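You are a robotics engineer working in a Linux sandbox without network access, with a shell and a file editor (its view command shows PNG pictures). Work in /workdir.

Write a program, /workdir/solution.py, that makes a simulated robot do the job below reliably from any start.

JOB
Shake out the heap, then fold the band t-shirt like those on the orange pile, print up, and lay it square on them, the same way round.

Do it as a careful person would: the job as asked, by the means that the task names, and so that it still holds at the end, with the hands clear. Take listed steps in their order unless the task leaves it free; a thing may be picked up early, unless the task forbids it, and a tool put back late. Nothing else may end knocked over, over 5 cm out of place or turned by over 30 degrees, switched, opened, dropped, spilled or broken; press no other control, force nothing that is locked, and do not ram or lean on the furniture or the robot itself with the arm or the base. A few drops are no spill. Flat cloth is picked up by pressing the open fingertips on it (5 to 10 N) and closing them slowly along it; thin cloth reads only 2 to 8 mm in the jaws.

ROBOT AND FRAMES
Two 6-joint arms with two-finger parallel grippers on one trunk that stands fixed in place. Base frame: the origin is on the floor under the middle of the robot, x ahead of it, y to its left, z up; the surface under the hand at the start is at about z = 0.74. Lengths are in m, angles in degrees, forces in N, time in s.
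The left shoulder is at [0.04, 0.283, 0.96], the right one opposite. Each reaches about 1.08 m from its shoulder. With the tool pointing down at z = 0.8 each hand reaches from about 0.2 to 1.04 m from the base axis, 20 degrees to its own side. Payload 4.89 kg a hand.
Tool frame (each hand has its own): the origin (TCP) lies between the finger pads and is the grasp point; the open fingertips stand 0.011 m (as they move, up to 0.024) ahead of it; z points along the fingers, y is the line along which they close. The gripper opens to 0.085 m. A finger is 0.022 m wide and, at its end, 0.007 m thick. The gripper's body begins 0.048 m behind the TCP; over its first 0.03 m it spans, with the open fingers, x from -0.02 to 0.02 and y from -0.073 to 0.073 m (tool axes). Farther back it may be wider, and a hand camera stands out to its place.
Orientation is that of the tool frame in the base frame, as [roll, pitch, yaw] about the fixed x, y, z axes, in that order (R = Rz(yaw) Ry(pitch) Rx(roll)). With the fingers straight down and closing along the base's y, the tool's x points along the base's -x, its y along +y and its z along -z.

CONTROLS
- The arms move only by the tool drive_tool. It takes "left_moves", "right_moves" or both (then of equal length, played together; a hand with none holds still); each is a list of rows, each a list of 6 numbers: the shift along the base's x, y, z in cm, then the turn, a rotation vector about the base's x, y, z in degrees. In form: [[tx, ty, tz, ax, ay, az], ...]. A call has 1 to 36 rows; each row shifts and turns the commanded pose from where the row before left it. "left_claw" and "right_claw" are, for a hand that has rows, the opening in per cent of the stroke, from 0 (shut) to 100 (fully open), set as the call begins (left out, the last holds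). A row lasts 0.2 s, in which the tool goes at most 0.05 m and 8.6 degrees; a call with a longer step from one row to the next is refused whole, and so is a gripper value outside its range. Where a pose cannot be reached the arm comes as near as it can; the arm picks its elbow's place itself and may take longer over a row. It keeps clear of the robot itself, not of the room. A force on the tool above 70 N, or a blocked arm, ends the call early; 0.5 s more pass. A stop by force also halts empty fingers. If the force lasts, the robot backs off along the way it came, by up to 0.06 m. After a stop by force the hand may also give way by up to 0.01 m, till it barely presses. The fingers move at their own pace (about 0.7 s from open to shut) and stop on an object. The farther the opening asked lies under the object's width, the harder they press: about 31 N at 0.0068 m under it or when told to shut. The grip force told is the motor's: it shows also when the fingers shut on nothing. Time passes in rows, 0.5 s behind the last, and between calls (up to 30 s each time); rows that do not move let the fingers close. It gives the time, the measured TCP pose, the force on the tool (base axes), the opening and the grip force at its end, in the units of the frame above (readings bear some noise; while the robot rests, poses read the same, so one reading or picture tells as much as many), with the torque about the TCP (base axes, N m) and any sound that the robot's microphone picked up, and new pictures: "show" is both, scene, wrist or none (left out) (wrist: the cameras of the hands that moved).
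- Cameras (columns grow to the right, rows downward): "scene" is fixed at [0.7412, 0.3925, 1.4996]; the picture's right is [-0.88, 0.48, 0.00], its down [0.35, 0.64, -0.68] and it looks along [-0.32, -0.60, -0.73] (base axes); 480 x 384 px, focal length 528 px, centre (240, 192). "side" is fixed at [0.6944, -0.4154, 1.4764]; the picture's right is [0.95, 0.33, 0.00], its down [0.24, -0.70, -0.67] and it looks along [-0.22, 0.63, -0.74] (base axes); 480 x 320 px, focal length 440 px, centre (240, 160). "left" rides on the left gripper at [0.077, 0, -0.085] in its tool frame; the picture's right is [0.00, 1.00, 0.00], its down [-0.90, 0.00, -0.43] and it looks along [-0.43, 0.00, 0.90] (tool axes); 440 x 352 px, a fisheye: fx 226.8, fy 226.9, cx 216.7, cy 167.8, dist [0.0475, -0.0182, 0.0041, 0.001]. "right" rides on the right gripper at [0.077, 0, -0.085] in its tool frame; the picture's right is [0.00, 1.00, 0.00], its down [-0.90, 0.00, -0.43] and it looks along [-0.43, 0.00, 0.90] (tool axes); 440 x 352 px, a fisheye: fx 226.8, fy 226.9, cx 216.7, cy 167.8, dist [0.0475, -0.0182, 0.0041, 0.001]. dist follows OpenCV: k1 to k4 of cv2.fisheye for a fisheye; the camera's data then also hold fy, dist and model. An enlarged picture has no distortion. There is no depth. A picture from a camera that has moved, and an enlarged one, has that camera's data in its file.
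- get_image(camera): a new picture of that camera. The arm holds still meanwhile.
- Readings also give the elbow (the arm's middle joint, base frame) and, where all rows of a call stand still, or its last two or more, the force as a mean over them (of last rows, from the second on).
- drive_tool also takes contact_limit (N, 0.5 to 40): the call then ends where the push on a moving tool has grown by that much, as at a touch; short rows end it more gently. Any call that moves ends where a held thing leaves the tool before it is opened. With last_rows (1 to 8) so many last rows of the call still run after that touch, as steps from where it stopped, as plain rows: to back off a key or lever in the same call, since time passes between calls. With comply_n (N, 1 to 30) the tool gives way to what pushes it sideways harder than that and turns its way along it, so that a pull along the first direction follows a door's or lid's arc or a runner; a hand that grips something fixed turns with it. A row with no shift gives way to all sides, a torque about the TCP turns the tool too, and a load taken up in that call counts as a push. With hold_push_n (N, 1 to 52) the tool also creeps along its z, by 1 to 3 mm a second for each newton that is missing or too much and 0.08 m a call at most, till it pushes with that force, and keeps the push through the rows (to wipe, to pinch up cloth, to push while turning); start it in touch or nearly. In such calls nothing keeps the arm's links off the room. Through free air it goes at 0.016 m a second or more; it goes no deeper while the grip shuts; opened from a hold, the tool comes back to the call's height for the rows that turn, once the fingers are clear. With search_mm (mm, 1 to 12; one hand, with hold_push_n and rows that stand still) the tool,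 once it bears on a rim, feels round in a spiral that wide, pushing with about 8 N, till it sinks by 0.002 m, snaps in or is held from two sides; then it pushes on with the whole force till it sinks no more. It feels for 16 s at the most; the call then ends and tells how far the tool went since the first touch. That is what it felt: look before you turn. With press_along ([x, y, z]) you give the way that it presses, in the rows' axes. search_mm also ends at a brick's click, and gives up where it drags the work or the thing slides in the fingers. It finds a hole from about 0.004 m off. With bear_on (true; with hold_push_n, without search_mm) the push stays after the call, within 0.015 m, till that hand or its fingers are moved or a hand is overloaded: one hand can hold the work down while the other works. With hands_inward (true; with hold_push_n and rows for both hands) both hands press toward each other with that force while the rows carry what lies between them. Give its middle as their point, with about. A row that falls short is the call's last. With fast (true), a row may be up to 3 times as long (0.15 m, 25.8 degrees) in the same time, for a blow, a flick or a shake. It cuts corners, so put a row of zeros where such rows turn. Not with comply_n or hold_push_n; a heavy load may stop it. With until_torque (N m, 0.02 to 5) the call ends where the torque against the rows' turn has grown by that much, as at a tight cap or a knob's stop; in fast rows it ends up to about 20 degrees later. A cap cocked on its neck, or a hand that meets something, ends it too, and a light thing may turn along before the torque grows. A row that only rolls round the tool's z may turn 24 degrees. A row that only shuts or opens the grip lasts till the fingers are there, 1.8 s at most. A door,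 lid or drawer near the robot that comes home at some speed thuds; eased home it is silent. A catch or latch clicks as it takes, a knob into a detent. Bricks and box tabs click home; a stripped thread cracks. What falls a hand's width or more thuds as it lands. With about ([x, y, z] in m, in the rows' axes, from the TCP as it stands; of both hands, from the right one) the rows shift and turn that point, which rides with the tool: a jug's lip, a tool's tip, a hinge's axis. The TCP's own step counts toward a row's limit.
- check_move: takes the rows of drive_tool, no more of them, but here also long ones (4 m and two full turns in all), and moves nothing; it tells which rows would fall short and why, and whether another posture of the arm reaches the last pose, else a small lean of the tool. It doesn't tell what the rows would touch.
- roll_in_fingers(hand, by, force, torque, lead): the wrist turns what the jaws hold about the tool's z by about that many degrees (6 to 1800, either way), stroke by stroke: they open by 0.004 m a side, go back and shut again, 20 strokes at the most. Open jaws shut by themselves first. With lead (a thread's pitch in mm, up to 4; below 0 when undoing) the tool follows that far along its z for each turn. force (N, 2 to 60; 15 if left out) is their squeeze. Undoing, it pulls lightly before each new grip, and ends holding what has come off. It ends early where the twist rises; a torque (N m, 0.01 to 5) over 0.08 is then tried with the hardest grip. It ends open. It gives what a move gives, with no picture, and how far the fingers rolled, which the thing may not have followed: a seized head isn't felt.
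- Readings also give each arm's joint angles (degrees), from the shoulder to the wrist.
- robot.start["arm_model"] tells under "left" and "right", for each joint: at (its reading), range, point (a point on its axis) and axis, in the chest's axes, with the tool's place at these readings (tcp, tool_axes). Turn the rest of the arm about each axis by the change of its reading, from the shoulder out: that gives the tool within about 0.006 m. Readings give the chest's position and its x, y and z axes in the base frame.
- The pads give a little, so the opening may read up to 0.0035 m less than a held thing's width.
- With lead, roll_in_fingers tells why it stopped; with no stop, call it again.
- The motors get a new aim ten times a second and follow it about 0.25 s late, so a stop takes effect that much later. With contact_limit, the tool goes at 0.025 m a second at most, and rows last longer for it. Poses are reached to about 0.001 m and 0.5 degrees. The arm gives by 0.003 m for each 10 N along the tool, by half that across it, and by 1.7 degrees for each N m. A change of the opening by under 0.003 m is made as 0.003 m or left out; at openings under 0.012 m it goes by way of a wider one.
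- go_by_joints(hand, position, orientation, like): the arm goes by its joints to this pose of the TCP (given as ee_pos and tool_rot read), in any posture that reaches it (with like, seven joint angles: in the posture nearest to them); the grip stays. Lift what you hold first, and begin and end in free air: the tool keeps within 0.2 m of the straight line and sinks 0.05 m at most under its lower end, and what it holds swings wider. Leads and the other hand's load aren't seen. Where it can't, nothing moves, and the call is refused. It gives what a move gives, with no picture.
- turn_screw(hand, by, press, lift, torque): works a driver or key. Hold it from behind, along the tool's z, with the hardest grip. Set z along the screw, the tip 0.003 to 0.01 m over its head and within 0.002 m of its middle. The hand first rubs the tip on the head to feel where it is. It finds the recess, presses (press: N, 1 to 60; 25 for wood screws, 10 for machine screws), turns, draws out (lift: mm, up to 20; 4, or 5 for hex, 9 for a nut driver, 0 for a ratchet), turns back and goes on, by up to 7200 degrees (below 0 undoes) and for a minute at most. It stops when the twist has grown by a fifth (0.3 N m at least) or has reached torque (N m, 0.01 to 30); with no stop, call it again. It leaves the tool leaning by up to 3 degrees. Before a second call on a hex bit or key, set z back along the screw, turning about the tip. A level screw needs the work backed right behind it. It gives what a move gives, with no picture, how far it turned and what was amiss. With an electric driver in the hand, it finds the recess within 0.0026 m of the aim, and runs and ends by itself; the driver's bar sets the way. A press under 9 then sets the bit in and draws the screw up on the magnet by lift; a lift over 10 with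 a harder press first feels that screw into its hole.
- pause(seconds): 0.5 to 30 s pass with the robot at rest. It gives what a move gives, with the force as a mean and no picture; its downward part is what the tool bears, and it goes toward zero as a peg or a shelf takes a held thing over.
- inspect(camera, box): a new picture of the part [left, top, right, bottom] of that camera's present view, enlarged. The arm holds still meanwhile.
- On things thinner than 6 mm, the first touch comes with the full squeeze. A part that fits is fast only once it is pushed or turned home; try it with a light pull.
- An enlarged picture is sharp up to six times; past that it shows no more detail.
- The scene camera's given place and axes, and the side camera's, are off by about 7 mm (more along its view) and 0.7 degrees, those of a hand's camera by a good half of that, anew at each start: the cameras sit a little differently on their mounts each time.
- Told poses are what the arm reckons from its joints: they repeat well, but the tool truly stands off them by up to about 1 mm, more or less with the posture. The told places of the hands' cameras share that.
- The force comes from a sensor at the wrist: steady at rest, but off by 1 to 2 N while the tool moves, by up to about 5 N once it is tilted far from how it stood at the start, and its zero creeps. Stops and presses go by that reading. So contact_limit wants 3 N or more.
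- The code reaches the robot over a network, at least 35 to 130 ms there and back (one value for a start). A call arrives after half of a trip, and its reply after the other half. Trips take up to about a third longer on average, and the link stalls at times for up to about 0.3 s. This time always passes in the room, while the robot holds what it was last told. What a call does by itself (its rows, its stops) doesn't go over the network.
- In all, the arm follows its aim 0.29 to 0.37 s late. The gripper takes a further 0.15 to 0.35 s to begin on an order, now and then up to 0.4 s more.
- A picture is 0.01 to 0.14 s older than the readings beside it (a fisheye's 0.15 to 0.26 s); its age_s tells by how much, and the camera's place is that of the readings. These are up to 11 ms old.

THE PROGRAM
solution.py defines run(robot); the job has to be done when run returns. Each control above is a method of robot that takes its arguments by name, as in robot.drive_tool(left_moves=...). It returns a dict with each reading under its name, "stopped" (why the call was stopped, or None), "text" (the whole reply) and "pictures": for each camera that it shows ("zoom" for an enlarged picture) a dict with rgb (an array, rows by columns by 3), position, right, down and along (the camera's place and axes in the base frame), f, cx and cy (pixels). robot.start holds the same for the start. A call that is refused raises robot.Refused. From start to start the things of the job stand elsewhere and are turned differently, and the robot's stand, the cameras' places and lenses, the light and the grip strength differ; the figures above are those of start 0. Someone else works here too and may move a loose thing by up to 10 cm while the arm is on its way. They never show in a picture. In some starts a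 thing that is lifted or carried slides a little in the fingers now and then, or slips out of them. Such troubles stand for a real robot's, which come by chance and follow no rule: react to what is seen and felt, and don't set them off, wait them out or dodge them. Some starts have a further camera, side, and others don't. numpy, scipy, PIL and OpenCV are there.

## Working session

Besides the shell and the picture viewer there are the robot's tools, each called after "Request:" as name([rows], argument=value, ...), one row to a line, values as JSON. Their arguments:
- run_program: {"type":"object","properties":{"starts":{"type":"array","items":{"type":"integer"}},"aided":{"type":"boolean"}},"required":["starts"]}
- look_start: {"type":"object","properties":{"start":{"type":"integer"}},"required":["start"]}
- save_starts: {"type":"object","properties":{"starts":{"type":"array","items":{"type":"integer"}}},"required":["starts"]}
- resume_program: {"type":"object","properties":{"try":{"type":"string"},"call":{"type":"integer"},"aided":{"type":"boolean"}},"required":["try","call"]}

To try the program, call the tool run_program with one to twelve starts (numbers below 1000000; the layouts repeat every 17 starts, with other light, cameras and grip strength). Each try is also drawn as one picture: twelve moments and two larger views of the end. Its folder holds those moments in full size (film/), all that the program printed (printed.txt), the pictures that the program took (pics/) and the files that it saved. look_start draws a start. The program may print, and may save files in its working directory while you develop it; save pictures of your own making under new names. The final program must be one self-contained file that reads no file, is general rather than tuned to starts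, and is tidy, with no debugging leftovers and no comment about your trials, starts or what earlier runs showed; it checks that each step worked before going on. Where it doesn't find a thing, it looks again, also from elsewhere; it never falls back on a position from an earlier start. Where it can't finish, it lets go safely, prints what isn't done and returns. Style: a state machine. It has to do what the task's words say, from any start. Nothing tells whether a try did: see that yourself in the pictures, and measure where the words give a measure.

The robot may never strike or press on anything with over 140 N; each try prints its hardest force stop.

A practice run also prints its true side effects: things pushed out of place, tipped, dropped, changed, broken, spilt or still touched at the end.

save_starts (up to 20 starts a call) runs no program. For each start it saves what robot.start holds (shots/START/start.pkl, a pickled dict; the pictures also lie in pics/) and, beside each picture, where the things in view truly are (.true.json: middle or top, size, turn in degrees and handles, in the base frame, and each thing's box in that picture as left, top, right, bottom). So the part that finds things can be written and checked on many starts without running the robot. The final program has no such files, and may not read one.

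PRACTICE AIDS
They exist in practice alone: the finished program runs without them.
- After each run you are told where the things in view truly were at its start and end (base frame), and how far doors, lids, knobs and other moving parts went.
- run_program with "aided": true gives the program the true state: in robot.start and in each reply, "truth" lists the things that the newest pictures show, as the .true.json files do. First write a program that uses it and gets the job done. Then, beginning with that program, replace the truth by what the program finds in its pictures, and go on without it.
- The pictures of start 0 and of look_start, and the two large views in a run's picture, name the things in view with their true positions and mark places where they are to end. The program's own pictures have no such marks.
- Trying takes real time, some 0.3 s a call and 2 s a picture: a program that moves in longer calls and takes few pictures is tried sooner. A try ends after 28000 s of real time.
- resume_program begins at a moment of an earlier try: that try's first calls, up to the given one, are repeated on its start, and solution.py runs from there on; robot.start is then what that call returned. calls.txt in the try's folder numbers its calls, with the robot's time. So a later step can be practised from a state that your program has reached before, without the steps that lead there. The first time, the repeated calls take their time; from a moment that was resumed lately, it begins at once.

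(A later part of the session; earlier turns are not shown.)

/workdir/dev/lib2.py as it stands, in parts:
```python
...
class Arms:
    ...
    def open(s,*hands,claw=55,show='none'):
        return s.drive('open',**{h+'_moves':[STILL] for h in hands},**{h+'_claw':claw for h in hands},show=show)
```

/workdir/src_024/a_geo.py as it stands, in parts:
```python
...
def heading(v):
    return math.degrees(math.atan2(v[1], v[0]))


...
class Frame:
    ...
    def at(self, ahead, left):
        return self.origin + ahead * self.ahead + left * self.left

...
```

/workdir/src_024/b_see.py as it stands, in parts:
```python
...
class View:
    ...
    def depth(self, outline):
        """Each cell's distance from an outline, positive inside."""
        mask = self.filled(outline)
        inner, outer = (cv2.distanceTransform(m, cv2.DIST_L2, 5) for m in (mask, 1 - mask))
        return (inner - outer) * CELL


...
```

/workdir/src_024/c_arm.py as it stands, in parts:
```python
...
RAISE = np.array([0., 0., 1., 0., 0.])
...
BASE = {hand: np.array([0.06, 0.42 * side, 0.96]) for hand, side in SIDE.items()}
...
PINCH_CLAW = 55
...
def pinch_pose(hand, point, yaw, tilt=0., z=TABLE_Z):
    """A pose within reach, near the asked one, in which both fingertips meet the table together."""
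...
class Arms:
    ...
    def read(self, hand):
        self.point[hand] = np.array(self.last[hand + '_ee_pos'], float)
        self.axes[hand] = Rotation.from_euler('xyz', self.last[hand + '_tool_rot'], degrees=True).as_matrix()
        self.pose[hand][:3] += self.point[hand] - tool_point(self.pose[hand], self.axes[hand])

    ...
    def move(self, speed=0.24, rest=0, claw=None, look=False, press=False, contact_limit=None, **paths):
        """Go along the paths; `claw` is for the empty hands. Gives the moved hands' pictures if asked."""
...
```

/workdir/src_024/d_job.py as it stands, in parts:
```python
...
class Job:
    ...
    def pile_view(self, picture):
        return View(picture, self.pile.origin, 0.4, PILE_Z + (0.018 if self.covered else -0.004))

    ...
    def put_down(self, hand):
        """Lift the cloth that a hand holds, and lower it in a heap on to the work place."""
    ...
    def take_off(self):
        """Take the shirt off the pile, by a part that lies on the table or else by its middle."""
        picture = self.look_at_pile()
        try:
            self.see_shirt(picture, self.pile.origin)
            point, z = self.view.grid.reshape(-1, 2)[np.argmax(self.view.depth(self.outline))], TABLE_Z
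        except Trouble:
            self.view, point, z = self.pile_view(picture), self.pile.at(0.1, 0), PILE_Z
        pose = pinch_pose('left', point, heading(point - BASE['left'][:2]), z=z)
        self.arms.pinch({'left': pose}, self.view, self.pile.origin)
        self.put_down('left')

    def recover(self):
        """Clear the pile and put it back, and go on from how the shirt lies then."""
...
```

```bash
cd /workdir; cat src/c_arm.py
```

```text
# ---------------------------------------------------------------- arms
# A pose is [x, y, z, yaw, tilt] of the shut fingertips. At yaw 0 the fingers close along the base's y;
# tilt tips them forward. Near the ends of its reach a hand also leans away from or toward its arm's base.

UP = np.array([0., 0., 1.])
RAISE = np.array([0., 0., 1., 0., 0.])
STILL = [0.] * 6
TIP = 0.0232
SIDE = {'left': 1, 'right': -1}
BASE = {hand: np.array([0.06, 0.42 * side, 0.96]) for hand, side in SIDE.items()}
LONGEST, NEAREST = 0.798, 0.31
PINCH_CLAW = 55
SQUEEZE = 15


def turning(axis, degrees):
    return cv2.Rodrigues(np.asarray(axis, float) * math.radians(degrees))[0]


def tool_axes(hand, pose, lean=0.):
    out = unit(pose[:2] - BASE[hand][:2])
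    return (turning([out[1], -out[0], 0], lean) @ turning(UP, pose[3]) @ turning([0, -1, 0], pose[4])
            @ np.diag([-1., 1., -1.]))


def tool_point(pose, axes):
    return pose[:3] - TIP * axes[:, 2] + UP * (0.011 * abs(axes[2, 0]) + 0.025 * abs(axes[2, 1]))


def joints(hand, pose, axes):
    """The end of the forearm and the wrist, from the arm's base, and the axis of shoulder and elbow."""
    wrist = tool_point(pose, axes) - 0.242 * axes[:, 2] - BASE[hand]
    plane = heading(wrist) + SIDE[hand] * math.degrees(math.asin(min(1., 0.134 / math.hypot(*wrist[:2]))))
    normal = SIDE[hand] * np.r_[toward(plane - 90), 0]
    return wrist - 0.134 * normal - 0.1 * SIDE[hand] * unit(np.cross(normal, axes[:, 2])), wrist, normal


def extension(hand, pose, lean=0.):
    """How far the arm has to stretch, and how far its wrist is from the axis of its base."""
    forearm_end, wrist, _ = joints(hand, pose, tool_axes(hand, pose, lean))
    return np.linalg.norm(forearm_end), math.hypot(*wrist[:2])


def arm_body(hand, pose):
    """Balls (x, y, z, radius) that cover an arm."""
    axes = tool_axes(hand, pose, lean_for(hand, pose))
    tool = tool_point(pose, axes) - BASE[hand]
    forearm_end, wrist, normal = joints(hand, pose, axes)
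    along, stretch = unit(forearm_end), min(np.linalg.norm(forearm_end), 0.816)
    foot = (0.425 ** 2 - 0.392 ** 2 + stretch ** 2) / (2 * stretch)
    elbow = foot * along + math.sqrt(0.425 ** 2 - foot ** 2) * unit(UP - along[2] * along)
    links = [(0.138 * normal, elbow + 0.138 * normal, 0.06), (elbow, forearm_end, 0.055),
             (forearm_end - 0.04 * normal, forearm_end + 0.134 * normal, 0.045),
             (1.5 * (forearm_end + 0.134 * normal) - 0.5 * wrist, wrist, 0.045),
             (wrist - 0.05 * axes[:, 2], tool - 0.08 * axes[:, 2], 0.048),
             (tool + axes @ [0.09, 0, -0.11], tool + axes @ [-0.04, 0, -0.13], 0.03),
             (tool - 0.06 * axes[:, 2], tool, 0.025), (-0.16 * UP, 0 * UP, 0.075)]
    return np.vstack([np.linspace(np.r_[a + BASE[hand], r], np.r_[b + BASE[hand], r], 9) for a, b, r in links])


def clearance(poses):
    """The room between the two arms."""
    left, right = (arm_body(hand, poses[hand]) for hand in HANDS)
    return np.min(np.linalg.norm(left[:, None, :3] - right[:, :3], axis=2) - left[:, None, 3] - right[:, 3])


def distance(hand, point):
    return np.linalg.norm(point[..., :2] - BASE[hand][:2], axis=-1)


def lean_for(hand, pose):
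    """The least lean with which a pose lies within the arm's reach."""
    stretch, radius = extension(hand, pose)
    if radius < NEAREST:
        return next((a for a in range(-2, -50, -2) if extension(hand, pose, a)[1] >= NEAREST), -50)
    best = (stretch, 0)
    for lean in range(3, 112, 3):
        if best[0] < LONGEST:
            break
        best = min(best, (extension(hand, pose, lean)[0], lean))
    return best[1]


def pinch_pose(hand, point, yaw, tilt=0., z=TABLE_Z):
    """A pose within reach, near the asked one, in which both fingertips meet the table together."""
    off = wrap(yaw - heading(point - BASE[hand][:2]))
    forward = 1 if abs(off) < 90 else -1
    spare = abs(off) if forward > 0 else 180 - abs(off)
    choices = []
    for swing in range(0, 91, 10):
        for extra in range(-35, 36, 5):
            pose = np.r_[point, z, yaw - np.sign(off) * forward * min(swing, spare), tilt + extra]
            stretch, radius = extension(hand, pose)
            if stretch < LONGEST and radius >= NEAREST and abs(pose[4]) <= 36:
                choices.append((swing + abs(extra), pose))
        if choices and min(cost for cost, _ in choices) <= swing + 10:
            break
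    if not choices:
        raise Trouble('the cloth is out of reach')
    return min(choices, key=lambda choice: choice[0])[1]


def look_pose(hand, point, z, yaw):
    """A pose at height z whose camera has the point in the middle of its clear view."""
    pose = np.r_[point, z, yaw, 0.]
    for _ in range(8):
        axes = tool_axes(hand, pose, lean_for(hand, pose))
        camera = tool_point(pose, axes) + axes @ [0.077, 0, -0.085]
        ray = axes @ [-0.165, 0, 0.986]
        seen = camera + ray * (TABLE_Z - camera[2]) / min(ray[2], -0.5)
        pose[:2] += 0.4 * (point - seen[:2])
    return pose


class Arms:
    """Moves the hands along paths of poses and keeps track of what they hold."""

    def __init__(self, robot):
        self.robot = robot
        self.last = robot.start
        self.holding = set()
        self.point, self.axes, self.pose, self.lean = {}, {}, {}, {}
        for hand in HANDS:
            self.pose[hand] = np.zeros(5)
            self.read(hand)
            self.pose[hand][3] = heading(self.axes[hand][:, 1]) - 90
            self.lean[hand] = 0

    def read(self, hand):
        self.point[hand] = np.array(self.last[hand + '_ee_pos'], float)
        self.axes[hand] = Rotation.from_euler('xyz', self.last[hand + '_tool_rot'], degrees=True).as_matrix()
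        self.pose[hand][:3] += self.point[hand] - tool_point(self.pose[hand], self.axes[hand])

    def rows(self, paths, speed):
        """Rows that lead the hands through their poses together. A pose may leave out its last numbers."""
        scale = 3 if speed > 0.245 else 1
        rows = {hand: [] for hand in paths}
        for index in range(max(map(len, paths.values()))):
            goals, leans, count = {}, {}, 1
            for hand, path in paths.items():
                goal = self.pose[hand].copy()
                if index < len(path):
                    goal[:len(path[index])] = path[index]
                goals[hand], leans[hand] = goal, lean_for(hand, goal)
                change = np.r_[goal - self.pose[hand], leans[hand] - self.lean[hand]]
                count = max(count, math.ceil(np.linalg.norm(change[:3]) / (0.2 * speed) - 1e-6),
                            math.ceil(np.linalg.norm(change[3:]) / (8.2 * scale)))
            for share in np.arange(1, count + 1) / count:
                steps = {}
                for hand in paths:
                    pose = self.pose[hand] + share * (goals[hand] - self.pose[hand])
                    lean = self.lean[hand] + share * (leans[hand] - self.lean[hand])
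                    needed = lean_for(hand, pose)
                    if needed:
                        lean = max(lean, needed) if needed > 0 else min(lean, needed)
                    axes = tool_axes(hand, pose, lean)
                    point = tool_point(pose, axes)
                    turn = Rotation.from_matrix(axes @ self.axes[hand].T).as_rotvec(degrees=True)
                    steps[hand] = np.r_[100 * (point - self.point[hand]), turn]
                    self.point[hand], self.axes[hand] = point, axes
                size = max(max(np.linalg.norm(s[:3]) / 4.99, np.linalg.norm(s[3:]) / 8.55) for s in steps.values())
                parts = max(1, math.ceil(size / scale))
                for hand in paths:
                    rows[hand] += [np.round(steps[hand] / parts, 4).tolist()] * parts
            self.pose.update(goals)
            self.lean.update(leans)
        return rows

    def drive(self, rows, claw=None, **options):
        if claw is not None:
            options.update({hand + '_claw': claw for hand in rows if hand not in self.holding})
        try:
            self.last = self.robot.drive_tool(**{hand + '_moves': rows[hand] for hand in rows}, **options)
        except self.robot.Refused as refusal:
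            raise Trouble('the controller refused a move') from refusal
        return self.last

    def take_stock(self):
        """Read anew where the hands are and which of them still hold the cloth."""
        self.claws(HANDS, None)
        for hand in HANDS:
            self.read(hand)
        self.holding = set(filter(self.gripped, self.holding))

    def move(self, speed=0.24, rest=0, claw=None, look=False, press=False, contact_limit=None, **paths):
        """Go along the paths; `claw` is for the empty hands. Gives the moved hands' pictures if asked."""
        rows = {hand: moves + [STILL] * rest for hand, moves in self.rows(paths, speed).items()}
        goals = {hand: [self.pose[hand].copy()] for hand in paths}
        options = {'contact_limit': contact_limit} if contact_limit else {'fast': speed > 0.245}
        count = max(map(len, rows.values()))
        for first in range(0, count, 36):
            show = 'wrist' if look and first + 36 >= count else 'none'
            reply = self.drive({hand: rows[hand][first:first + 36] for hand in rows}, claw, show=show, **options)
            if reply['stopped']:
                break
        miss = max(np.linalg.norm(self.point[hand] - reply[hand + '_ee_pos']) for hand in paths)
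        if reply['stopped'] or miss > (0.02 if press else 0.003):
            for hand in paths:
                self.read(hand)
        self.check_hold()
        if contact_limit or not (reply['stopped'] or miss > 0.02):
            return reply.get('pictures')
        if speed > 0.245 and not self.holding & set(paths):
            return self.move(0.2, 1, claw, look, **goals)
        raise Trouble('a move ended early')

    def squeeze_and_carry(self, middle, shift, turn):
        """Press both hands on what lies between them, and shift it and turn it about its middle."""
        count = math.ceil(max(np.linalg.norm(shift) / 0.02, abs(turn) / 5, 1))
        rows = [STILL] * 6 + [np.r_[100 * shift / count, 0, 0, 0, turn / count].tolist()] * count + [STILL]
        self.drive({hand: rows for hand in HANDS}, hold_push_n=SQUEEZE, hands_inward=True,
                   about=np.r_[middle - self.point['right'][:2], 0].tolist())
        for hand in HANDS:
            self.pose[hand][3] += turn
            self.read(hand)

    def gripped(self, hand):
        return self.last[hand + '_opening'] >= 0.0003

    def check_hold(self):
        lost = {hand for hand in self.holding if not self.gripped(hand)}
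        self.holding -= lost
        if lost:
            raise Trouble('the cloth is not in the fingers')

    def claws(self, hands, claw):
        self.drive({hand: [STILL] for hand in hands}, claw)

    def release(self, *hands, claw=PINCH_CLAW):
        self.holding -= set(hands)
        self.claws(hands, claw)

    def pinch(self, poses, view, middle):
        """Pinch up the cloth at the poses, provided that it still lies as in the view.

        A weak grip is renewed, and a hand that comes up empty tries again a little nearer to the cloth's middle.
        """
        pictures = self.move(0.55, claw=PINCH_CLAW, look=True,
                             **{hand: [pose + 0.07 * RAISE] for hand, pose in poses.items()})
        if min(changed(view, View(pictures[hand], pose, 0.07), pose[:2]) for hand, pose in poses.items()) > 0.25:
            raise Moved('the cloth was moved')
        for hand in poses:
            self.read(hand)
        empty = dict(poses)
        for _ in range(3):
            self.move(press=True, **{hand: [pose + h * RAISE for h in (0.02, 0.005, 0)] for hand, pose in empty.items()})
            self.claws(empty, 0)
            weak = [hand for hand in empty if self.gripped(hand) and self.last[hand + '_finger_force']
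                    < max(8, 0.02 / self.last[hand + '_opening'])]
            if weak:
                self.move(press=True, **{hand: [empty[hand] + 0.003 * RAISE] for hand in weak})
                self.claws(weak, 17)
                self.claws(weak, 0)
            self.holding |= {hand for hand in empty if self.gripped(hand)}
            empty = {hand: pose for hand, pose in empty.items() if hand not in self.holding}
            if not empty:
                return
            self.move(rest=2, claw=PINCH_CLAW, **{hand: [pose + 0.03 * RAISE] for hand, pose in empty.items()})
            empty = {hand: pose + np.r_[0.005 * unit(middle - pose[:2]), -0.001, 0, 0] for hand, pose in empty.items()}
        raise Trouble('the cloth could not be pinched up')

    def span(self):
        return np.linalg.norm(self.pose['left'][:3] - self.pose['right'][:3])
```

```bash
cd /workdir; sed -n 290,425p src/d_job.py; ls runs/024_start211/ runs/024_start211/pics | head -100
```

```text
        box = Box(self.outline, -self.work.left if print_up else self.work.left)
        dbg('assess', round(box.angle, 1), round(box.length, 3), round(box.width, 3), round(box.fill, 3), print_up, zoom='right')
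        if self.setbacks > 2:
            return self.choose_tip
        if abs(box.width - WIDTH) > 0.07 or box.fill < 0.75:
            neck, misfit = fit_shape(self.view, self.outline, WHOLE_SIDE)
            dbg('flat', round(misfit, 4), neck.angle, self.work.local(neck.origin).round(3))
            if misfit > 0.016 or box.length < 0.62 or box.width < 0.44 or neck.ahead @ self.work.left < 0.9 or REJECT('flat'):
                return self.choose_tip
            rumpled = (misfit > 0.0115 or box.fill < 0.68) and self.may_start_over()
            return self.take_hem if print_up or rumpled or REJECT('flip') else self.fold_side
        if print_up:
            self.see_pack(self.picture)
            pack, label = self.pack, self.view.label(self.outline)
            along, across = pack.local(label).mean(axis=0) if len(label) else (math.inf, math.inf)
            errors = [(pack.length - 0.36) / 0.029, (pack.width - 0.28) / 0.028, (1 - pack.fill) / 0.14,
                      (pack.length / 2 + along - 0.162) / 0.027, across / 0.022]
        else:
            errors = [(box.length - 0.675) / 0.045, (box.width - 0.273) / 0.028, (1 - box.fill) / 0.13]
        if np.abs(errors).max() > (1 if self.may_start_over() else 2) or REJECT('pack' if print_up else 'strip'):
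            return self.choose_tip
        return self.fetch_pile if print_up else self.fold_length

    def choose_tip(self):
        """Choose to lift the shirt where it sticks out most."""
        reached = self.outline[distance('left', self.outline) < 1.02]
        if not len(reached):
            raise Trouble('the shirt is out of reach')
        self.aim_at_tip(reached[np.argmax(np.linalg.norm(reached - self.shirt, axis=1))], TIP_INSET)
        return self.lift

    def lane(self):
        """A frame along the table, as near the robot's middle as lets both hands reach the shirt trailed out in it."""
        table = self.table
        middle = table.at(0, table.local((0, 0))[1] - 0.06)
        for size in np.arange(0, 0.4, 0.01):
            for angle in range(90, 271, 15):
                lane = Frame(middle + size * toward(table.angle + angle), table.angle)
                if (distance('left', lane.at(0.14, 0)) < 0.84 and distance('left', lane.at(0.31, 0.6)) < 0.99
                        and distance('right', lane.at(0.14, 0)) > 0.36 and distance('right', lane.at(0.38, 0.23)) < 1.035):
                    dbg('lane', table.local(lane.origin).round(2), size, angle)
                    return lane
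        raise Trouble('the table is out of reach')

    def lift(self):
        """Lift the shirt by one point, shake it out, and lay down its lowest end as a tail."""
        if self.rounds >= MOST_ROUNDS:
            return self.give_up
        arms, lane = self.arms, self.lane()
        point, yaw = self.grip
        azimuth = heading(point - BASE['left'][:2])
        arms.move(0.6, right=[self.park])
        arms.pinch({'left': pinch_pose('left', point, azimuth + wrap(2 * (yaw - azimuth)) / 2)}, self.view, self.shirt)
        self.rounds += 1
        self.pack, self.setbacks = None, 0
        top, swing = lane.pose(0.14, 0, 1.55, -45), lane.pose(0.14, 0.18, 1.55, -45)
        arms.move(0.45, left=[np.r_[point, 1.0], top])
        arms.move(0.5, rest=4, left=[swing, top] * 2)
        watch = lane.pose(0.15, 0.02, 1.12, 90, -10)
        for lower in (0, 0.25):
            pictures = arms.move(0.4, look=True, claw=100, right=[0.7 * self.park + 0.3 * watch, watch],
                                 left=[lane.pose(0.18, 0.12, 1.47 - lower, -55), lane.pose(0.31, 0.6, 1.15 - lower, -90)])
            with contextlib.suppress(Trouble):
                self.see_shirt(pictures['right'], lane.at(0.2, 0.25))
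                if np.max((arms.pose['left'][:2] - self.outline) @ lane.left) > 0.25:
                    return self.take_tail
            arms.move(0.5, left=[lane.pose(0.31, 0.5, 1.35, -90)], right=[self.park])
            arms.move(0.4, rest=3, left=[lane.pose(0.18, 0.05, 1.35, -55)])
        raise Trouble('the shirt did not fall open')

    def take_tail(self):
        """Take the tail's tip, spread the shirt between the hands and lay it down, clear of the pile."""
        arms, table = self.arms, self.table
        held = arms.pose['left']
        tail = self.outline[(held[:2] - self.outline) @ table.left > 0.25]
        tip = tail[np.argmax(np.linalg.norm(tail - held[:2], axis=1))]
        inward = unit(held[:2] - tip)
        arms.pinch({'right': pinch_pose('right', tip + 0.02 * inward, heading(inward))}, self.view, held[:2])
        places = [Frame(self.work.at(0.02, left), self.work.angle) for left in np.arange(0.12, -0.01, -0.01)]
        place = next((p for p in places if gap(self.pile, p.world([(0.4, 0.37), (0.15, 0.25)])) > 0.05), places[-1])
        dbg('spread', self.work.local(place.origin).round(2))
        half = (arms.span() + 0.05) / 2
        arms.move(0.4, left=[held + 0.05 * RAISE, place.pose(0.1, half, 1.28, -90)],
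                  right=[arms.pose['right'] + 0.16 * RAISE, place.pose(0.1, -half, 1.28, 90)])
        left, right = self.tauten(place, 0.86)
        arms.move(0.35,
                  left=[place.pose(*p, -90) for p in ((0.05, left, 1.2), (0.3, left, 1.0), (0.36, left - 0.07, 0.82))],
                  right=[place.pose(*p, 90) for p in ((0.05, right, 1.2), (0.32, right, 0.96), (0.41, right + 0.05, 0.78))])
        arms.release('left')
        self.shirt = place.at(0.22, 0.03)
        return self.find_shoulder

    def find_shoulder(self):
        """Go on if a shoulder lies free and the hem corner below it is held; else lift the shirt by another point."""
        arms, work = self.arms, self.work
        pictures = arms.move(0.55, rest=1, claw=100, look=True, left=[
            np.r_[arms.pose['left'][:2] + 0.04 * work.left, 0.95], look_pose('left', self.shirt, 1.17, work.angle - 25)])
        self.see_shirt(pictures['left'], self.shirt)
        neck, misfit = fit_shape(self.view, self.outline, UPPER_SIDE)
        held = arms.pose['right'][:2]
        dbg('diag', 1, round(misfit, 4), self.print_shows(), neck.angle, neck.local(held).round(3))
        if misfit < 0.008 and np.linalg.norm(neck.local(held) - HEM) < 0.22:
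            self.aim_at_shoulder(neck)
            return self.shake
        neck, misfit = fit_shape(self.view, self.outline, OTHER_SIDE)
        dbg('mirror', round(misfit, 4), neck.angle, neck.local(held).round(3))
        if misfit < 0.0085:
            self.aim_at_shoulder(neck, -SLEEVE_GRIP)
        else:
            self.aim_at_tip(extreme(self.outline, -work.ahead), 0.03)
        arms.release('right')
        arms.move(0.5, right=[arms.pose['right'] + 0.15 * RAISE])
        return self.lift

    def take_hem(self):
        """Take the near hem corner of a shirt that lies print up. Shaken by that side, it lands print down."""
        if self.rounds >= MOST_ROUNDS:
            return self.give_up
        self.rounds += 1
        neck = fit_shape(self.view, self.outline, WHOLE_SIDE)[0]
        self.aim_at_shoulder(neck)
        self.arms.pinch({'right': pinch_pose('right', self.hem_corner(neck), neck.angle)}, self.view, self.shirt)
        return self.shake

    def shake(self):
        """Hold the shirt by a shoulder and the hem, shake it and lay it print down with that side folded in."""
        arms, work = self.arms, self.work
        arms.pinch({'left': pinch_pose('left', *self.grip)}, self.view, self.shirt)
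        half = min(arms.span(), 0.57) / 2
        high = {'left': 1.29, 'right': 1.37}
        arms.move(0.4, **{hand: [np.r_[arms.pose[hand][:2], 0.96],
                                 work.pose(0.05, SIDE[hand] * half, high[hand], -90 * SIDE[hand])] for hand in HANDS})
        along = dict(zip(HANDS, self.tauten(work, 0.65)))

        def path(hand, *places):
            least = work.local(BASE[hand][:2])[0] + 0.19  # keeps the cloth off the hand's own arm
runs/024_start211/:
calls.txt
film
film.png
pics
printed.txt
solution.py

runs/024_start211/pics:
000_left.json
000_left.png
000_right.json
000_right.png
000_scene.json
000_scene.png
000_side.json
000_side.png
001_left.json
001_left.png
001_right.json
001_right.png
002_left.json
002_left.png
002_right.json
002_right.png
005_left.json
005_left.png
012_left.json
012_left.png
012_right.json
012_right.png
014_right.json
014_right.png
023_left.json
023_left.png
025_left.json
025_left.png
036_left.json
036_left.png
036_right.json
036_right.png
037_left.json
037_left.png
037_right.json
037_right.png
045_left.json
045_left.png
045_right.json
045_right.png
048_left.json
048_left.png
048_right.json
048_right.png
059_left.json
059_left.png
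059_right.json
059_right.png
062_left.json
062_left.png
068_left.json
068_left.png
068_right.json
068_right.png
070_right.json
070_right.png
079_left.json
079_left.png
084_left.json
084_left.png
090_left.json
090_left.png
090_right.json
090_right.png
091_right.json
091_right.png
100_left.json
100_left.png
101_left.json
101_left.png
111_left.json
111_left.png
111_right.json
111_right.png
112_right.json
112_right.png
116_left.json
116_left.png
125_left.json
125_left.png
125_right.json
125_right.png
128_left.json
128_left.png
134_left.json
134_left.png
134_right.json
134_right.png
135_right.json
135_right.png
147_left.json
```

```bash
cd /workdir; wc -l runs/024_start211/calls.txt; cat runs/024_start211/pics/232_left.json; echo; cat runs/024_start211/pics/233_left.json; echo; sed -n 222,246p runs/024_start211/calls.txt; ls runs/024_start211/pics | tail -90 | grep png | tr '\n' ' '; ls dev; nproc
```

```text
347 runs/024_start211/calls.txt
{"position": [0.5373, 0.2858, 1.3085], "right": [-0.116, 0.9933, 0.0015], "down": [0.8978, 0.1042, 0.4278], "along": [0.4247, 0.0509, -0.9039], "f": 226.8, "cx": 216.7, "cy": 167.8, "fy": 226.9, "dist": [0.0475, -0.0182, 0.0041, 0.001], "model": "fisheye", "age_s": 0.181}
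{"position": [0.5711, 0.2252, 0.9591], "right": [0.3535, 0.9355, -0.0003], "down": [0.8473, -0.3201, 0.4237], "along": [0.3963, -0.15, -0.9058], "f": 226.8, "cx": 216.7, "cy": 167.8, "fy": 226.9, "dist": [0.0475, -0.0182, 0.0041, 0.001], "model": "fisheye", "age_s": 0.168}
222 593.2 s drive_tool
223 595.8 s drive_tool
224 598.3 s drive_tool
225 603.0 s drive_tool
226 605.9 s drive_tool
227 609.1 s drive_tool
228 612.3 s drive_tool
229 614.6 s drive_tool
230 617.2 s drive_tool
231 620.4 s drive_tool
232 622.1 s drive_tool
233 623.7 s drive_tool
234 626.2 s drive_tool
235 628.6 s drive_tool
236 630.2 s drive_tool
237 633.4 s drive_tool
238 635.0 s drive_tool
239 637.3 s drive_tool
240 639.0 s drive_tool
241 640.2 s drive_tool
242 642.6 s drive_tool
243 644.3 s drive_tool
244 646.0 s drive_tool
245 647.6 s drive_tool
246 650.8 s drive_tool
232_left.png 233_left.png 242_left.png 252_left.png 260_left.png 266_left.png 267_left.png 267_right.png 269_left.png 274_left.png 274_right.png 277_left.png 277_right.png 279_right.png 286_left.png 290_left.png 296_left.png 296_right.png 297_right.png 304_left.png 308_left.png 314_left.png 314_right.png 315_right.png 322_left.png 323_left.png 332_left.png 332_right.png 333_left.png 333_right.png 338_left.png 338_right.png 341_left.png 341_right.png 354_left.png 354_right.png 356_left.png 362_left.png 371_left.png 373_left.png 373_right.png 385_left.png 386_left.png 396_left.png 401_left.png build.sh
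c1.py
clr.py
d1.py
d2.py
dg.py
dry.py
e1.py
e2.py
e3.py
e4.py
f1.py
f2.py
fin.py
g1.py
g2.py
g3.py
g4.py
g5.py
geo.py
hang.py
hook.py
k1.py
k2.py
k3.py
l1.py
len.py
lib0.py
lib1.py
lib2.py
log.txt
m.py
m0.png
m1.png
m2.png
m4.py
mock.py
mock2.py
mont.py
ms.sh
o.py
o2.py
p1.py
p2.py
p3.py
p4.py
pin.py
pin2.py
pp.py
r1.py
sel.py
t1.py
tab.py
tail.py
tidy.py
top.png
tr.py
v.png
var.py
z.py
z2.py
z3.py
z4.py
2
```

```bash
cd /workdir; python - <<'E'
from PIL import Image
ims=[Image.open(f'runs/024_start211/pics/{n}_left.png') for n in ('225','232','233','242')]
W=Image.new('RGB',(880,704))
for i,im in enumerate(ims): W.paste(im,((i%2)*440,(i//2)*352))
W.save('/tmp/b.png')
E
cat dev/tidy.py; cat dev/hook.py; cat dev/build.sh dev/ms.sh; ls runs | tail -40
```

```text
import re
s=''.join(open(f'/workdir/src/{n}.py').read() for n in ('a_geo','b_see','c_arm','d_job'))
s=''.join(l for l in s.splitlines(True) if not l.lstrip().startswith('dbg('))
s=re.sub(r"\((error > TOLERANCE \+ 0.005) or REJECT\('laid'\)\)",r"\1",s)
s=re.sub(r" or REJECT\([^()]*\)","",s)
assert 'dbg' not in s and 'REJECT' not in s
s=re.sub(r'\n{4,}','\n\n\n',s)
open('/workdir/solution.py','w').write(s)
compile(s,'solution.py','exec')
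print(len(s.splitlines()),'lines, longest',max(map(len,s.splitlines())))


# ---- development hooks
import time
LOG=open('log.txt','w'); DEV={}
HEAP={0: [0.707, -0.049], 1: [0.528, -0.536], 2: [0.713, -0.058], 3: [0.765, -0.018], 4: [0.692, -0.106], 5: [0.719, -0.175], 6: [0.741, -0.156], 7: [0.706, 0.147], 8: [0.696, 0.008], 9: [0.705, -0.084], 10: [0.727, 0.054], 11: [0.778, 0.04], 12: [0.727, 0.117], 13: [0.681, 0.043], 14: [0.68, -0.201], 15: [0.693, -0.076], 16: [0.825, -0.162]}
def log(*a): print(*a,file=LOG,flush=True)
def dbg(*a,zoom=None,say=False,scene=False):
    log('   *',*a)
    if say: print(*a)
    if scene: DEV['robot'].get_image(camera='scene')
    if zoom: DEV['robot'].inspect(camera=zoom,box=[70,0,370,220])
class Spy:
    def __init__(s,r): s.r=r; s.start=r.start; s.Refused=r.Refused; s.n=0; s.clock=r.start['clock']
    def __getattr__(s,name):
        def call(**kw):
            import sys
            t=time.time(); r=getattr(s.r,name)(**kw); s.n+=1; f=sys._getframe(1); tags=[]
            while f and f.f_code.co_name not in ('run','_run'):
                if f.f_code.co_name not in ('drive','move'): tags.append(f.f_code.co_name)
                f=f.f_back
            o=f"[{s.n}] {'/'.join(tags[::-1])}"
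            if name=='drive_tool':
                o+=f" n{len(kw.get('left_moves') or kw.get('right_moves'))} clk {r['clock']} (+{r['clock']-s.clock:.1f}) real {time.time()-t:.0f}"; s.clock=r['clock']
                if r['stopped']: o+=' STOP '+r['stopped'][:120]
                for h in HANDS:
                    if h+'_moves' in kw: o+=f" | {h[0]} {r[h+'_ee_pos']} F{r[h+'_ft_force']} op {r[h+'_opening']} ff {r[h+'_finger_force']}"+(f" J{r[h+'_joint angles']}" if r['stopped'] and h+'_joint angles' in r else '')
            else: o+=' '+name
            if name in ('drive_tool','check_move'): o+=' '+' '.join(l for l in r['text'].split('\n') if not l.startswith(('clock','left_','right_','chest','stopped')) and 'joints allow' not in l)
            for x in r.get('truth',[]) if r.get('pictures') else []:
                if 'pile' in x['name'] or 'folded' in x['name']: o+='\n      P '+str({a:b for a,b in x.items() if a not in ('box',)})
                if x['name']=='band t-shirt': o+='\n      T '+str({a:b for a,b in x.items() if a not in ('name','box')})
            log(o); return r
        return call
REJ=[]
def REJECT(k):
    if k in REJ: REJ.remove(k); log('   * REJECT',k); return True
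    return False
_changed=changed
def changed(*a):
    v=_changed(*a); log('   * changed',round(float(v),3)); return v
_drive=Arms.drive
def drive(s,rows,claw=None,**o):
    import sys
    if sys._getframe(2).f_code.co_name in('fold_length','carry') and len(s.holding)==2 and not o.get('fast'):
        try:
            r=s.robot.check_move(**{h+'_moves':rows[h] for h in rows})
        except Exception as e: log('check_move',e)
    return _drive(s,rows,claw,**o)
Arms.drive=drive
_choose=Job.choose_tip
def choose_tip(s):
    if s.rounds and REJECT('HEMTIP'):
        s.aim_at_tip(extreme(s.outline,-s.work.ahead-s.work.left),0.03); return s.lift
    return _choose(s)
Job.choose_tip=choose_tip
_run=run
def run(robot):
    c=[t['centre'] for t in robot.start.get('truth',[]) if t['name']=='band t-shirt']
    k=min(HEAP,key=lambda k:math.dist(HEAP[k],c[0][:2])) if c else -1
    globals().update(VAR.get(k,{})); log('layout',k,VAR.get(k)); DEV['robot']=Spy(robot)
    _run(DEV['robot'])
cd /workdir; cat src/a_geo.py src/b_see.py src/c_arm.py src/d_job.py dev/hook.py dev/var.py > solution.py
cd /workdir/dev; python mock2.py "$@" 2>&1 | python -c "
import sys,re
for l in sys.stdin:
    m=re.search(r'GAP (-?[\d.]+)',l)
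    if 'clock' in l or 'place' in l or 'lane' in l or 'spread' in l or 'shift' in l or 'Error' in l or 'line' in l or 'TROUBLE' in l or 'LOW' in l or 'FAR' in l or (m and float(m[1])<0.038): print(l.rstrip()[:150])
"
020_start50
020_start52
020_start67
021_start102
021_start103
021_start104
021_start105
021_start107
021_start108
021_start109
021_start113
021_start114
021_start115
021_start116
021_start118
022_start118
023_start120
023_start121
023_start122
023_start124
023_start125
023_start126
023_start128
023_start130
023_start131
023_start133
023_start135
023_start136
024_start204
024_start205
024_start206
024_start207
024_start208
024_start209
024_start210
024_start211
024_start212
024_start213
024_start214
024_start215
```

View /tmp/b.png

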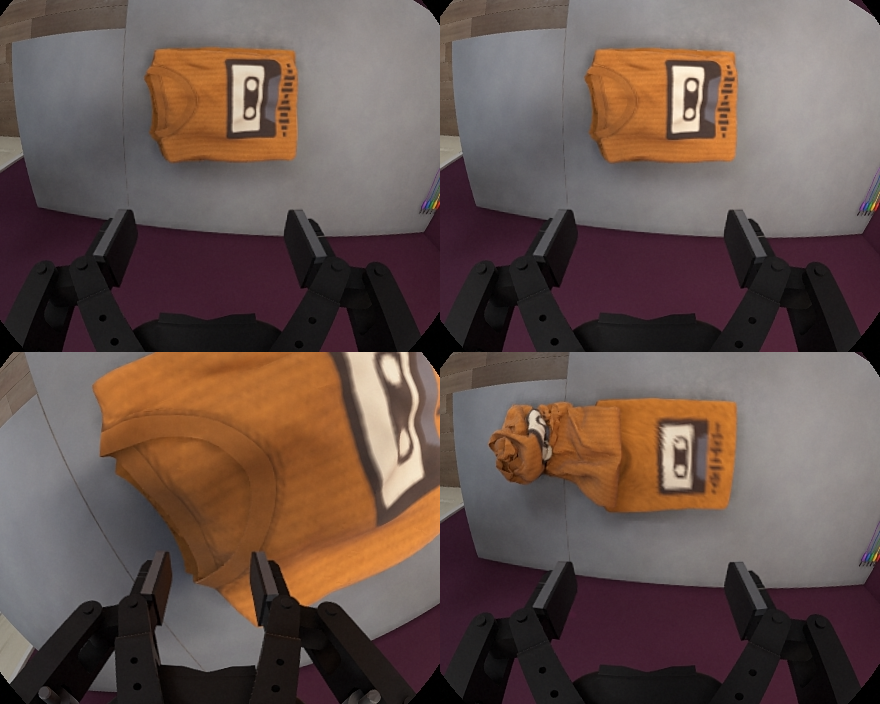

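```bash
cd /workdir; tail -3 runs/024_start211/calls.txt; head -40 runs/024_start211/calls.txt | tr '\n' ';'; echo; ls runs/024_start211/pics | grep png | sed 's/.png//' | tr '\n' ' '; echo; ls runs/024_start211/film; for s in 204 205 206 207 208 209 210 211 212 213 214 215; do echo $s $(tail -1 runs/024_start$s/calls.txt) $(ls runs/024_start$s/pics | tail -1) $(stat -c %y runs/024_start$s/printed.txt | cut -c12-19); done
```

```text
345 917.0 s drive_tool
346 918.3 s drive_tool
347 920.3 s drive_tool
1 1.8 s drive_tool;2 3.7 s drive_tool;3 6.0 s drive_tool;4 9.0 s drive_tool;5 11.7 s drive_tool;6 13.9 s drive_tool;7 16.8 s drive_tool;8 21.0 s drive_tool;9 24.9 s drive_tool;10 26.7 s drive_tool;11 28.4 s drive_tool;12 31.4 s drive_tool;13 35.0 s drive_tool;14 38.0 s drive_tool;15 41.0 s drive_tool;16 42.7 s drive_tool;17 44.9 s drive_tool;18 46.6 s drive_tool;19 48.2 s drive_tool;20 50.6 s drive_tool;21 53.9 s drive_tool;22 57.3 s drive_tool;23 60.3 s drive_tool;24 66.3 s drive_tool;25 68.1 s drive_tool;26 70.9 s drive_tool;27 73.3 s drive_tool;28 74.9 s drive_tool;29 80.7 s drive_tool;30 84.7 s drive_tool;31 86.3 s drive_tool;32 88.9 s drive_tool;33 92.0 s drive_tool;34 94.1 s drive_tool;35 95.8 s drive_tool;36 98.0 s drive_tool;37 102.5 s drive_tool;38 103.5 s drive_tool;39 105.3 s drive_tool;40 108.6 s drive_tool;
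000_left 000_right 000_scene 000_side 001_left 001_right 002_left 002_right 005_left 012_left 012_right 014_right 023_left 025_left 036_left 036_right 037_left 037_right 045_left 045_right 048_left 048_right 059_left 059_right 062_left 068_left 068_right 070_right 079_left 084_left 090_left 090_right 091_right 100_left 101_left 111_left 111_right 112_right 116_left 125_left 125_right 128_left 134_left 134_right 135_right 147_left 151_left 157_left 157_right 158_right 166_left 167_left 176_left 176_right 177_left 177_right 186_left 186_right 189_left 189_right 196_left 196_right 199_left 204_left 214_left 216_left 216_right 225_left 232_left 233_left 242_left 252_left 260_left 266_left 267_left 267_right 269_left 274_left 274_right 277_left 277_right 279_right 286_left 290_left 296_left 296_right 297_right 304_left 308_left 314_left 314_right 315_right 322_left 323_left 332_left 332_right 333_left 333_right 338_left 338_right 341_left 341_right 354_left 354_right 356_left 362_left 371_left 373_left 373_right 385_left 386_left 396_left 401_left 
00_0s.png
01_38s.png
02_81s.png
03_104s.png
04_154s.png
05_221s.png
06_310s.png
07_429s.png
08_586s.png
09_691s.png
10_812s.png
11_920s.png
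204 82 209.8 s drive_tool 108_left.png 07:10:25
205 82 213.6 s drive_tool 109_left.png 07:11:19
206 80 204.6 s drive_tool 106_left.png 07:10:02
207 94 241.6 s drive_tool 122_left.png 07:15:53
208 85 223.9 s drive_tool 112_left.png 07:13:04
209 72 198.4 s drive_tool 098_left.png 07:10:43
210 85 214.8 s drive_tool 112_left.png 07:10:27
211 347 920.3 s drive_tool 401_left.png 08:47:28
212 82 224.2 s drive_tool 110_left.png 07:11:05
213 82 219.9 s drive_tool 109_left.png 07:11:21
214 82 211.1 s drive_tool 108_left.png 07:09:01
215 82 205.5 s drive_tool 109_left.png 07:07:53
```

```bash
cd /workdir; python - <<'E'
import re
p='src/c_arm.py'; s=open(p).read()
s=s.replace('''    def pinch(self, poses, view, middle):
''','''    def feel(self, hand, pose):
        """Come down gently toward a pose. Gives the pose for a pinch of what the fingers meet on the way."""
        self.move(0.55, claw=PINCH_CLAW, **{hand: [pose + 0.1 * RAISE]})
        self.move(0.05, contact_limit=6, **{hand: [pose]})
        return pose + max(0., self.pose[hand][2] - 0.003 - pose[2]) * RAISE

    def pinch(self, poses, view, middle):
''')
open(p,'w').write(s)
p='src/d_job.py'; s=open(p).read()
old=s[s.index("            point, z = self.view.grid"):s.index("        self.put_down('left')\n\n    def recover")]
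new='''            point = self.view.grid.reshape(-1, 2)[np.argmax(self.view.depth(self.outline))]
        except Trouble:
            self.view, point = self.pile_view(picture), self.pile.at(0.1, 0)
        pose = self.arms.feel('left', pinch_pose('left', point, heading(point - BASE['left'][:2])))
        self.arms.pinch({'left': pose}, self.view, self.pile.origin)
'''
s=s.replace(old,new); open(p,'w').write(s)
E
diff -r src src_024; cat dev/fin.py; sed -n 1,200p src/b_see.py
```

```text
diff -r src/c_arm.py src_024/c_arm.py
233,238d232
<     def feel(self, hand, pose):
<         """Come down gently toward a pose. Gives the pose for a pinch of what the fingers meet on the way."""
<         self.move(0.55, claw=PINCH_CLAW, **{hand: [pose + 0.1 * RAISE]})
<         self.move(0.05, contact_limit=6, **{hand: [pose]})
<         return pose + max(0., self.pose[hand][2] - 0.003 - pose[2]) * RAISE
< 
diff -r src/d_job.py src_024/d_job.py
639c639
<             point = self.view.grid.reshape(-1, 2)[np.argmax(self.view.depth(self.outline))]
---
>             point, z = self.view.grid.reshape(-1, 2)[np.argmax(self.view.depth(self.outline))], TABLE_Z
641,642c641,642
<             self.view, point = self.pile_view(picture), self.pile.at(0.1, 0)
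<         pose = self.arms.feel('left', pinch_pose('left', point, heading(point - BASE['left'][:2])))
---
>             self.view, point, z = self.pile_view(picture), self.pile.at(0.1, 0), PILE_Z
>         pose = pinch_pose('left', point, heading(point - BASE['left'][:2]), z=z)
import sys,glob,cv2,numpy as np
sys.path.insert(0,'/workdir/dev')
from geo import *
from mont import tile
S={}; exec(open('/workdir/sol_024.py').read(),S); run=sys.argv[2]; ims=[]
for k in map(int,sys.argv[3:]):
    fs=sorted(glob.glob(f'/workdir/runs/{run}_start{k}/pics/*_left.png')); a=load(fs[2]); b=load(fs[-1])
    ax=lambda c:c['position'][:2]+c['along'][:2]*(0.775-c['position'][2])/c['along'][2]
    p0=S['find_pile'](S['View'](a,ax(a),0.5,0.775),ax(a))
    v=S['View'](b,p0.origin,0.4,0.797); o=min(v.outlines(),key=lambda o:np.linalg.norm(S['centroid'](o)-p0.origin)); box=S['straightened'](o,p0.ahead); lab=v.label(o); L=S['Box'](lab,p0.ahead)
    print(k,'size %.3f x %.3f (pile %.3f x %.3f) fill %.2f'%(box.length,box.width,p0.length,p0.width,box.fill),'moved',p0.local(box.origin).round(3),'turn %.1f'%S['wrap'](box.angle-p0.angle),'label',box.local(lab.mean(0)).round(3),'%.1f'%S['wrap'](L.angle-box.angle))
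    A,B=np.meshgrid(np.arange(0.225,-0.225,-0.001),np.arange(0.2,-0.2,-0.001),indexing='ij'); P=box.world(np.dstack([A,B]))
    u,w,ok=project(b,np.dstack([P,np.full(A.shape,0.797)])); im=cv2.remap(b['rgb'],u.astype('f'),w.astype('f'),cv2.INTER_CUBIC)[...,::-1].copy()
    cv2.rectangle(im,(200-135,225-177),(200+135,225+177),(0,255,0),1); cv2.putText(im,str(k),(4,20),0,0.7,(0,255,255),2); ims.append(im)
cv2.imwrite(sys.argv[1],tile(ims,4,400,450))
# ---------------------------------------------------------------- seeing

CELL = 0.003

# Half of the flat shirt's outline, from the middle of the neck: (toward the collar, sideways).
NECK = [(-0.020, 0.), (-0.016, 0.045), (0., 0.080)]
SHOULDER, CUFF_TOP, CUFF_LOW = (-0.060, 0.214), (-0.163, 0.384), (-0.280, 0.310)
ARMPIT, HEM = (-0.273, 0.260), (-0.685, 0.250)
SLEEVE = [NECK[2], SHOULDER, CUFF_TOP, CUFF_LOW, ARMPIT]
COLLAR = [(a, -b) for a, b in NECK[:0:-1]] + NECK[:2]
UPPER_SIDE = COLLAR + SLEEVE
OTHER_SIDE = [(a, -b) for a, b in UPPER_SIDE[::-1]]
WHOLE_SIDE = UPPER_SIDE + [(-0.36, 0.250), HEM, (HEM[0], 0.)]


def project(pic, points):
    """Pixel columns and rows of base-frame points, and whether the picture shows them."""
    d = points - np.asarray(pic['position'])
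    x, y, z = (d @ np.asarray(pic[axis]) for axis in ('right', 'down', 'along'))
    r = np.hypot(x, y) + 1e-9
    t = np.arctan2(r, z)
    if pic.get('model') == 'fisheye':
        k = pic['dist']
        scale = t * (1 + t * t * np.polyval(k[::-1], t * t)) / r
    else:
        scale = 1 / np.maximum(z, 1e-3)
    col = pic['cx'] + pic['f'] * scale * x
    row = pic['cy'] + pic.get('fy', pic['f']) * scale * y
    rows, cols = np.shape(pic['rgb'])[:2]
    return col, row, (t < 1.05) & (col > 0) & (row > 0) & (col < cols - 1) & (row < rows - 1)


class View:
    """A picture redrawn from straight above, on the plane at height z."""

    def __init__(self, pic, centre, half=0.55, z=TABLE_Z + 0.005):
        self.corner = np.asarray(centre[:2], float) - half
        steps = np.arange(0, 2 * half, CELL)
        x, y = np.meshgrid(self.corner[0] + steps, self.corner[1] + steps)
        self.grid = np.dstack([x, y])
        col, row, shown = project(pic, np.dstack([x, y, np.full_like(x, z)]))
        rgb = cv2.remap(np.float32(pic['rgb']), np.float32(col), np.float32(row), cv2.INTER_LINEAR)
        logs = np.log(cv2.GaussianBlur(rgb, (0, 0), 0.8) + 6)
        self.red = logs[..., 0] - logs[..., 2]
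        self.green = logs[..., 1] - logs[..., 2]
        self.light = logs.mean(axis=2)
        self.shown = shown
        self.clear = shown & (row < 1.13 * pic['cy'])  # a hand's fingers hide the rows below
        orange = np.uint8(shown & (self.red > 0.62) & (self.green > 0.25))
        self.orange = cv2.morphologyEx(orange, cv2.MORPH_OPEN, np.ones((3, 3)))

    def cells(self, points):
        return np.int32(np.round((np.asarray(points) - self.corner) / CELL))

    def sample(self, image, points):
        cell = np.clip(self.cells(points), 0, len(image) - 1)
        return image[cell[..., 1], cell[..., 0]]

    def filled(self, outline):
        return cv2.fillPoly(np.zeros_like(self.orange), [self.cells(outline)], 1)

    def outlines(self, without=None):
        """Outlines of the orange things, the largest first, leaving out a polygon."""
        mask = self.orange if without is None else self.orange & (1 - self.filled(without))
        found = cv2.findContours(mask, cv2.RETR_EXTERNAL, cv2.CHAIN_APPROX_NONE)[0]
        found = sorted(found, key=cv2.contourArea, reverse=True)
        return [c[:, 0] * CELL + self.corner for c in found if cv2.contourArea(c) * CELL ** 2 > 0.012]

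    def label(self, outline):
        """The points of the print's white label within an outline."""
        inside = cv2.erode(self.filled(outline), np.ones((5, 5))) > 0
        cloth = inside & (self.orange > 0)
        if not cloth.any():
            return np.zeros((0, 2))
        white = inside & (self.red < 0.45) & (self.light > np.median(self.light[cloth]) + 0.15)
        return self.grid[cv2.morphologyEx(np.uint8(white), cv2.MORPH_OPEN, np.ones((3, 3))) > 0]

    def depth(self, outline):
        """Each cell's distance from an outline, positive inside."""
        mask = self.filled(outline)
        inner, outer = (cv2.distanceTransform(m, cv2.DIST_L2, 5) for m in (mask, 1 - mask))
        return (inner - outer) * CELL


def centroid(outline):
    m = cv2.moments(np.float32(outline * 1000))
    return np.array([m['m10'], m['m01']]) / m['m00'] / 1000


def edge(points, axis, place, sign, spread=0.006):
    """How far an outline reaches across `axis`, to the side `sign`, at a place along it."""
    near = points[abs(points[:, axis] - place) < spread, 1 - axis]
    if not len(near):
        raise Trouble('the shirt is not shaped as expected')
    return sign * np.max(sign * near)


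def edge_line(points, places, sign):
    """A straight line through one long side of an outline."""
    return np.poly1d(np.polyfit(places, [edge(points, 0, place, sign) for place in places], 1))


def straightened(outline, direction):
    """The rectangle round a folded shirt, set on the line midway between its long sides."""
    box = Box(outline, direction)
    shape = box.local(outline)
    places = np.linspace(0.05 - box.length / 2, box.length / 2 - 0.075, 14)
    middle = (edge_line(shape, places, 1) + edge_line(shape, places, -1)) / 2
    box.place(box.at(0, middle(0)), box.angle + math.degrees(middle[1]))
    return box


def changed(before, now, point):
    """The share of the area round a point in which two views disagree about the cloth."""
    near = now.clear & (np.linalg.norm(now.grid - point, axis=2) < 0.06)
    slack = np.ones((9, 9))
    was_cloth = before.sample(cv2.erode(before.orange, slack), now.grid) > 0
    was_bare = before.sample(cv2.dilate(before.orange, slack), now.grid) == 0
    wrong = np.where(now.orange > 0, was_bare, was_cloth)
    return wrong[near].mean() if near.any() else 0.


def fit_shape(view, outline, shape):
    """Lay a part of the flat shirt's edge on an outline. Gives the neck's frame and the misfit."""
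    corners = np.array(shape)
    probes, wanted = [], []
    for a, b in zip(corners, corners[1:]):
        inward = left_of(unit(b - a))
        for point in np.linspace(a, b, max(2, int(np.linalg.norm(b - a) / 0.025) + 1), endpoint=False):
            probes += [point + 0.008 * inward, point - 0.008 * inward]
            wanted += [0.008, -0.008]
    probes = np.array(probes)
    middle = probes.mean(axis=0)
    depth = view.depth(outline)
    centre, angle = centroid(outline), 0.
    for reach, step, swing, turn in ((0.3, 0.02, 180, 8), (0.024, 0.006, 8, 2), (0.006, 0.002, 2, 0.5)):
        shifts = np.arange(-reach, reach + 1e-6, step)
        places = centre + np.dstack(np.meshgrid(shifts, shifts)).reshape(-1, 1, 2)
        tries = []
        for a in angle + np.arange(-swing, swing + 1e-6, turn):
            found = view.sample(depth, places + Frame((0, 0), a).world(probes - middle))
            cost = np.minimum(abs(found - wanted), 0.03).mean(axis=1)
            tries.append((cost.min(), a, cost.argmin()))
        misfit, angle, best = min(tries)
        centre = places[best, 0]
    return Frame(centre - Frame((0, 0), angle).world(middle), wrap(angle)), misfit


def find_pile(view, near, without=None):
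    """The rectangle of the folded shirts nearest to a place, pointing to their collar."""
    boxes = []
    for outline in view.outlines(without):
        label = view.label(outline)
        if len(label) * CELL ** 2 > 0.002:
            boxes.append(Box(outline, centroid(outline) - label.mean(axis=0)))
    boxes = [box for box in boxes if 0.3 < box.length < 0.42 and 0.23 < box.width < 0.33 and box.fill > 0.8]
    return min(boxes, key=lambda box: np.linalg.norm(box.origin - near), default=None)


def find_table(view, heap, pile):
    """The frame of the work place: on the table's front edge, pointing to the back."""
    cloth = view.filled(heap) | view.orange
    grown = cv2.dilate(cloth, np.ones((9, 9))) > 0
    ring = (cv2.dilate(view.filled(heap), np.ones((31, 31))) > 0) & ~grown & view.shown
    red, green, light = (channel - np.median(channel[ring]) for channel in (view.red, view.green, view.light))
    top = view.shown & (cv2.GaussianBlur(red, (0, 0), 1.5) < 0.09) & (abs(green) < 0.2) & (light > -0.55)
    top = cv2.morphologyEx(np.uint8(top | grown), cv2.MORPH_CLOSE, np.ones((3, 3)))
    top = cv2.morphologyEx(top, cv2.MORPH_OPEN, np.ones((15, 15)))
    parts = cv2.connectedComponents(top)[1]
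    middle = centroid(heap)
    top = np.uint8(parts == view.sample(parts, middle))
    rim = (top > cv2.erode(top, np.ones((3, 3)))) & (cv2.erode(np.uint8(view.shown), np.ones((7, 7))) > 0)
    rim = view.grid[rim]

    def straightness(angle):
        local = Frame(middle, angle).local(rim)
        return sum((np.histogram(c, np.arange(-1, 1, 0.008))[0] ** 2).sum() for c in local.T)

    angle = max(np.arange(0, 90, 0.5), key=straightness)
    axes = max((Frame(middle, angle + 90 * k) for k in range(4)), key=lambda f: f.left @ (pile.origin - middle))

    def room(starts, direction):
        steps = np.arange(0, 0.6, CELL)[:, None]
        return np.median([np.argmin(view.sample(top, s + steps * direction)) for s in starts]) * CELL

    end = -room([axes.at(a, 0) for a in np.linspace(-0.12, 0.06, 7)], -axes.left)
    front = -room([axes.at(0, end + b) for b in np.linspace(0.05, 0.25, 7)], -axes.ahead)
    if end > -0.1 or front > -0.1:
        return None
    return Frame(axes.at(front, end + 0.4), wrap(axes.angle))
```

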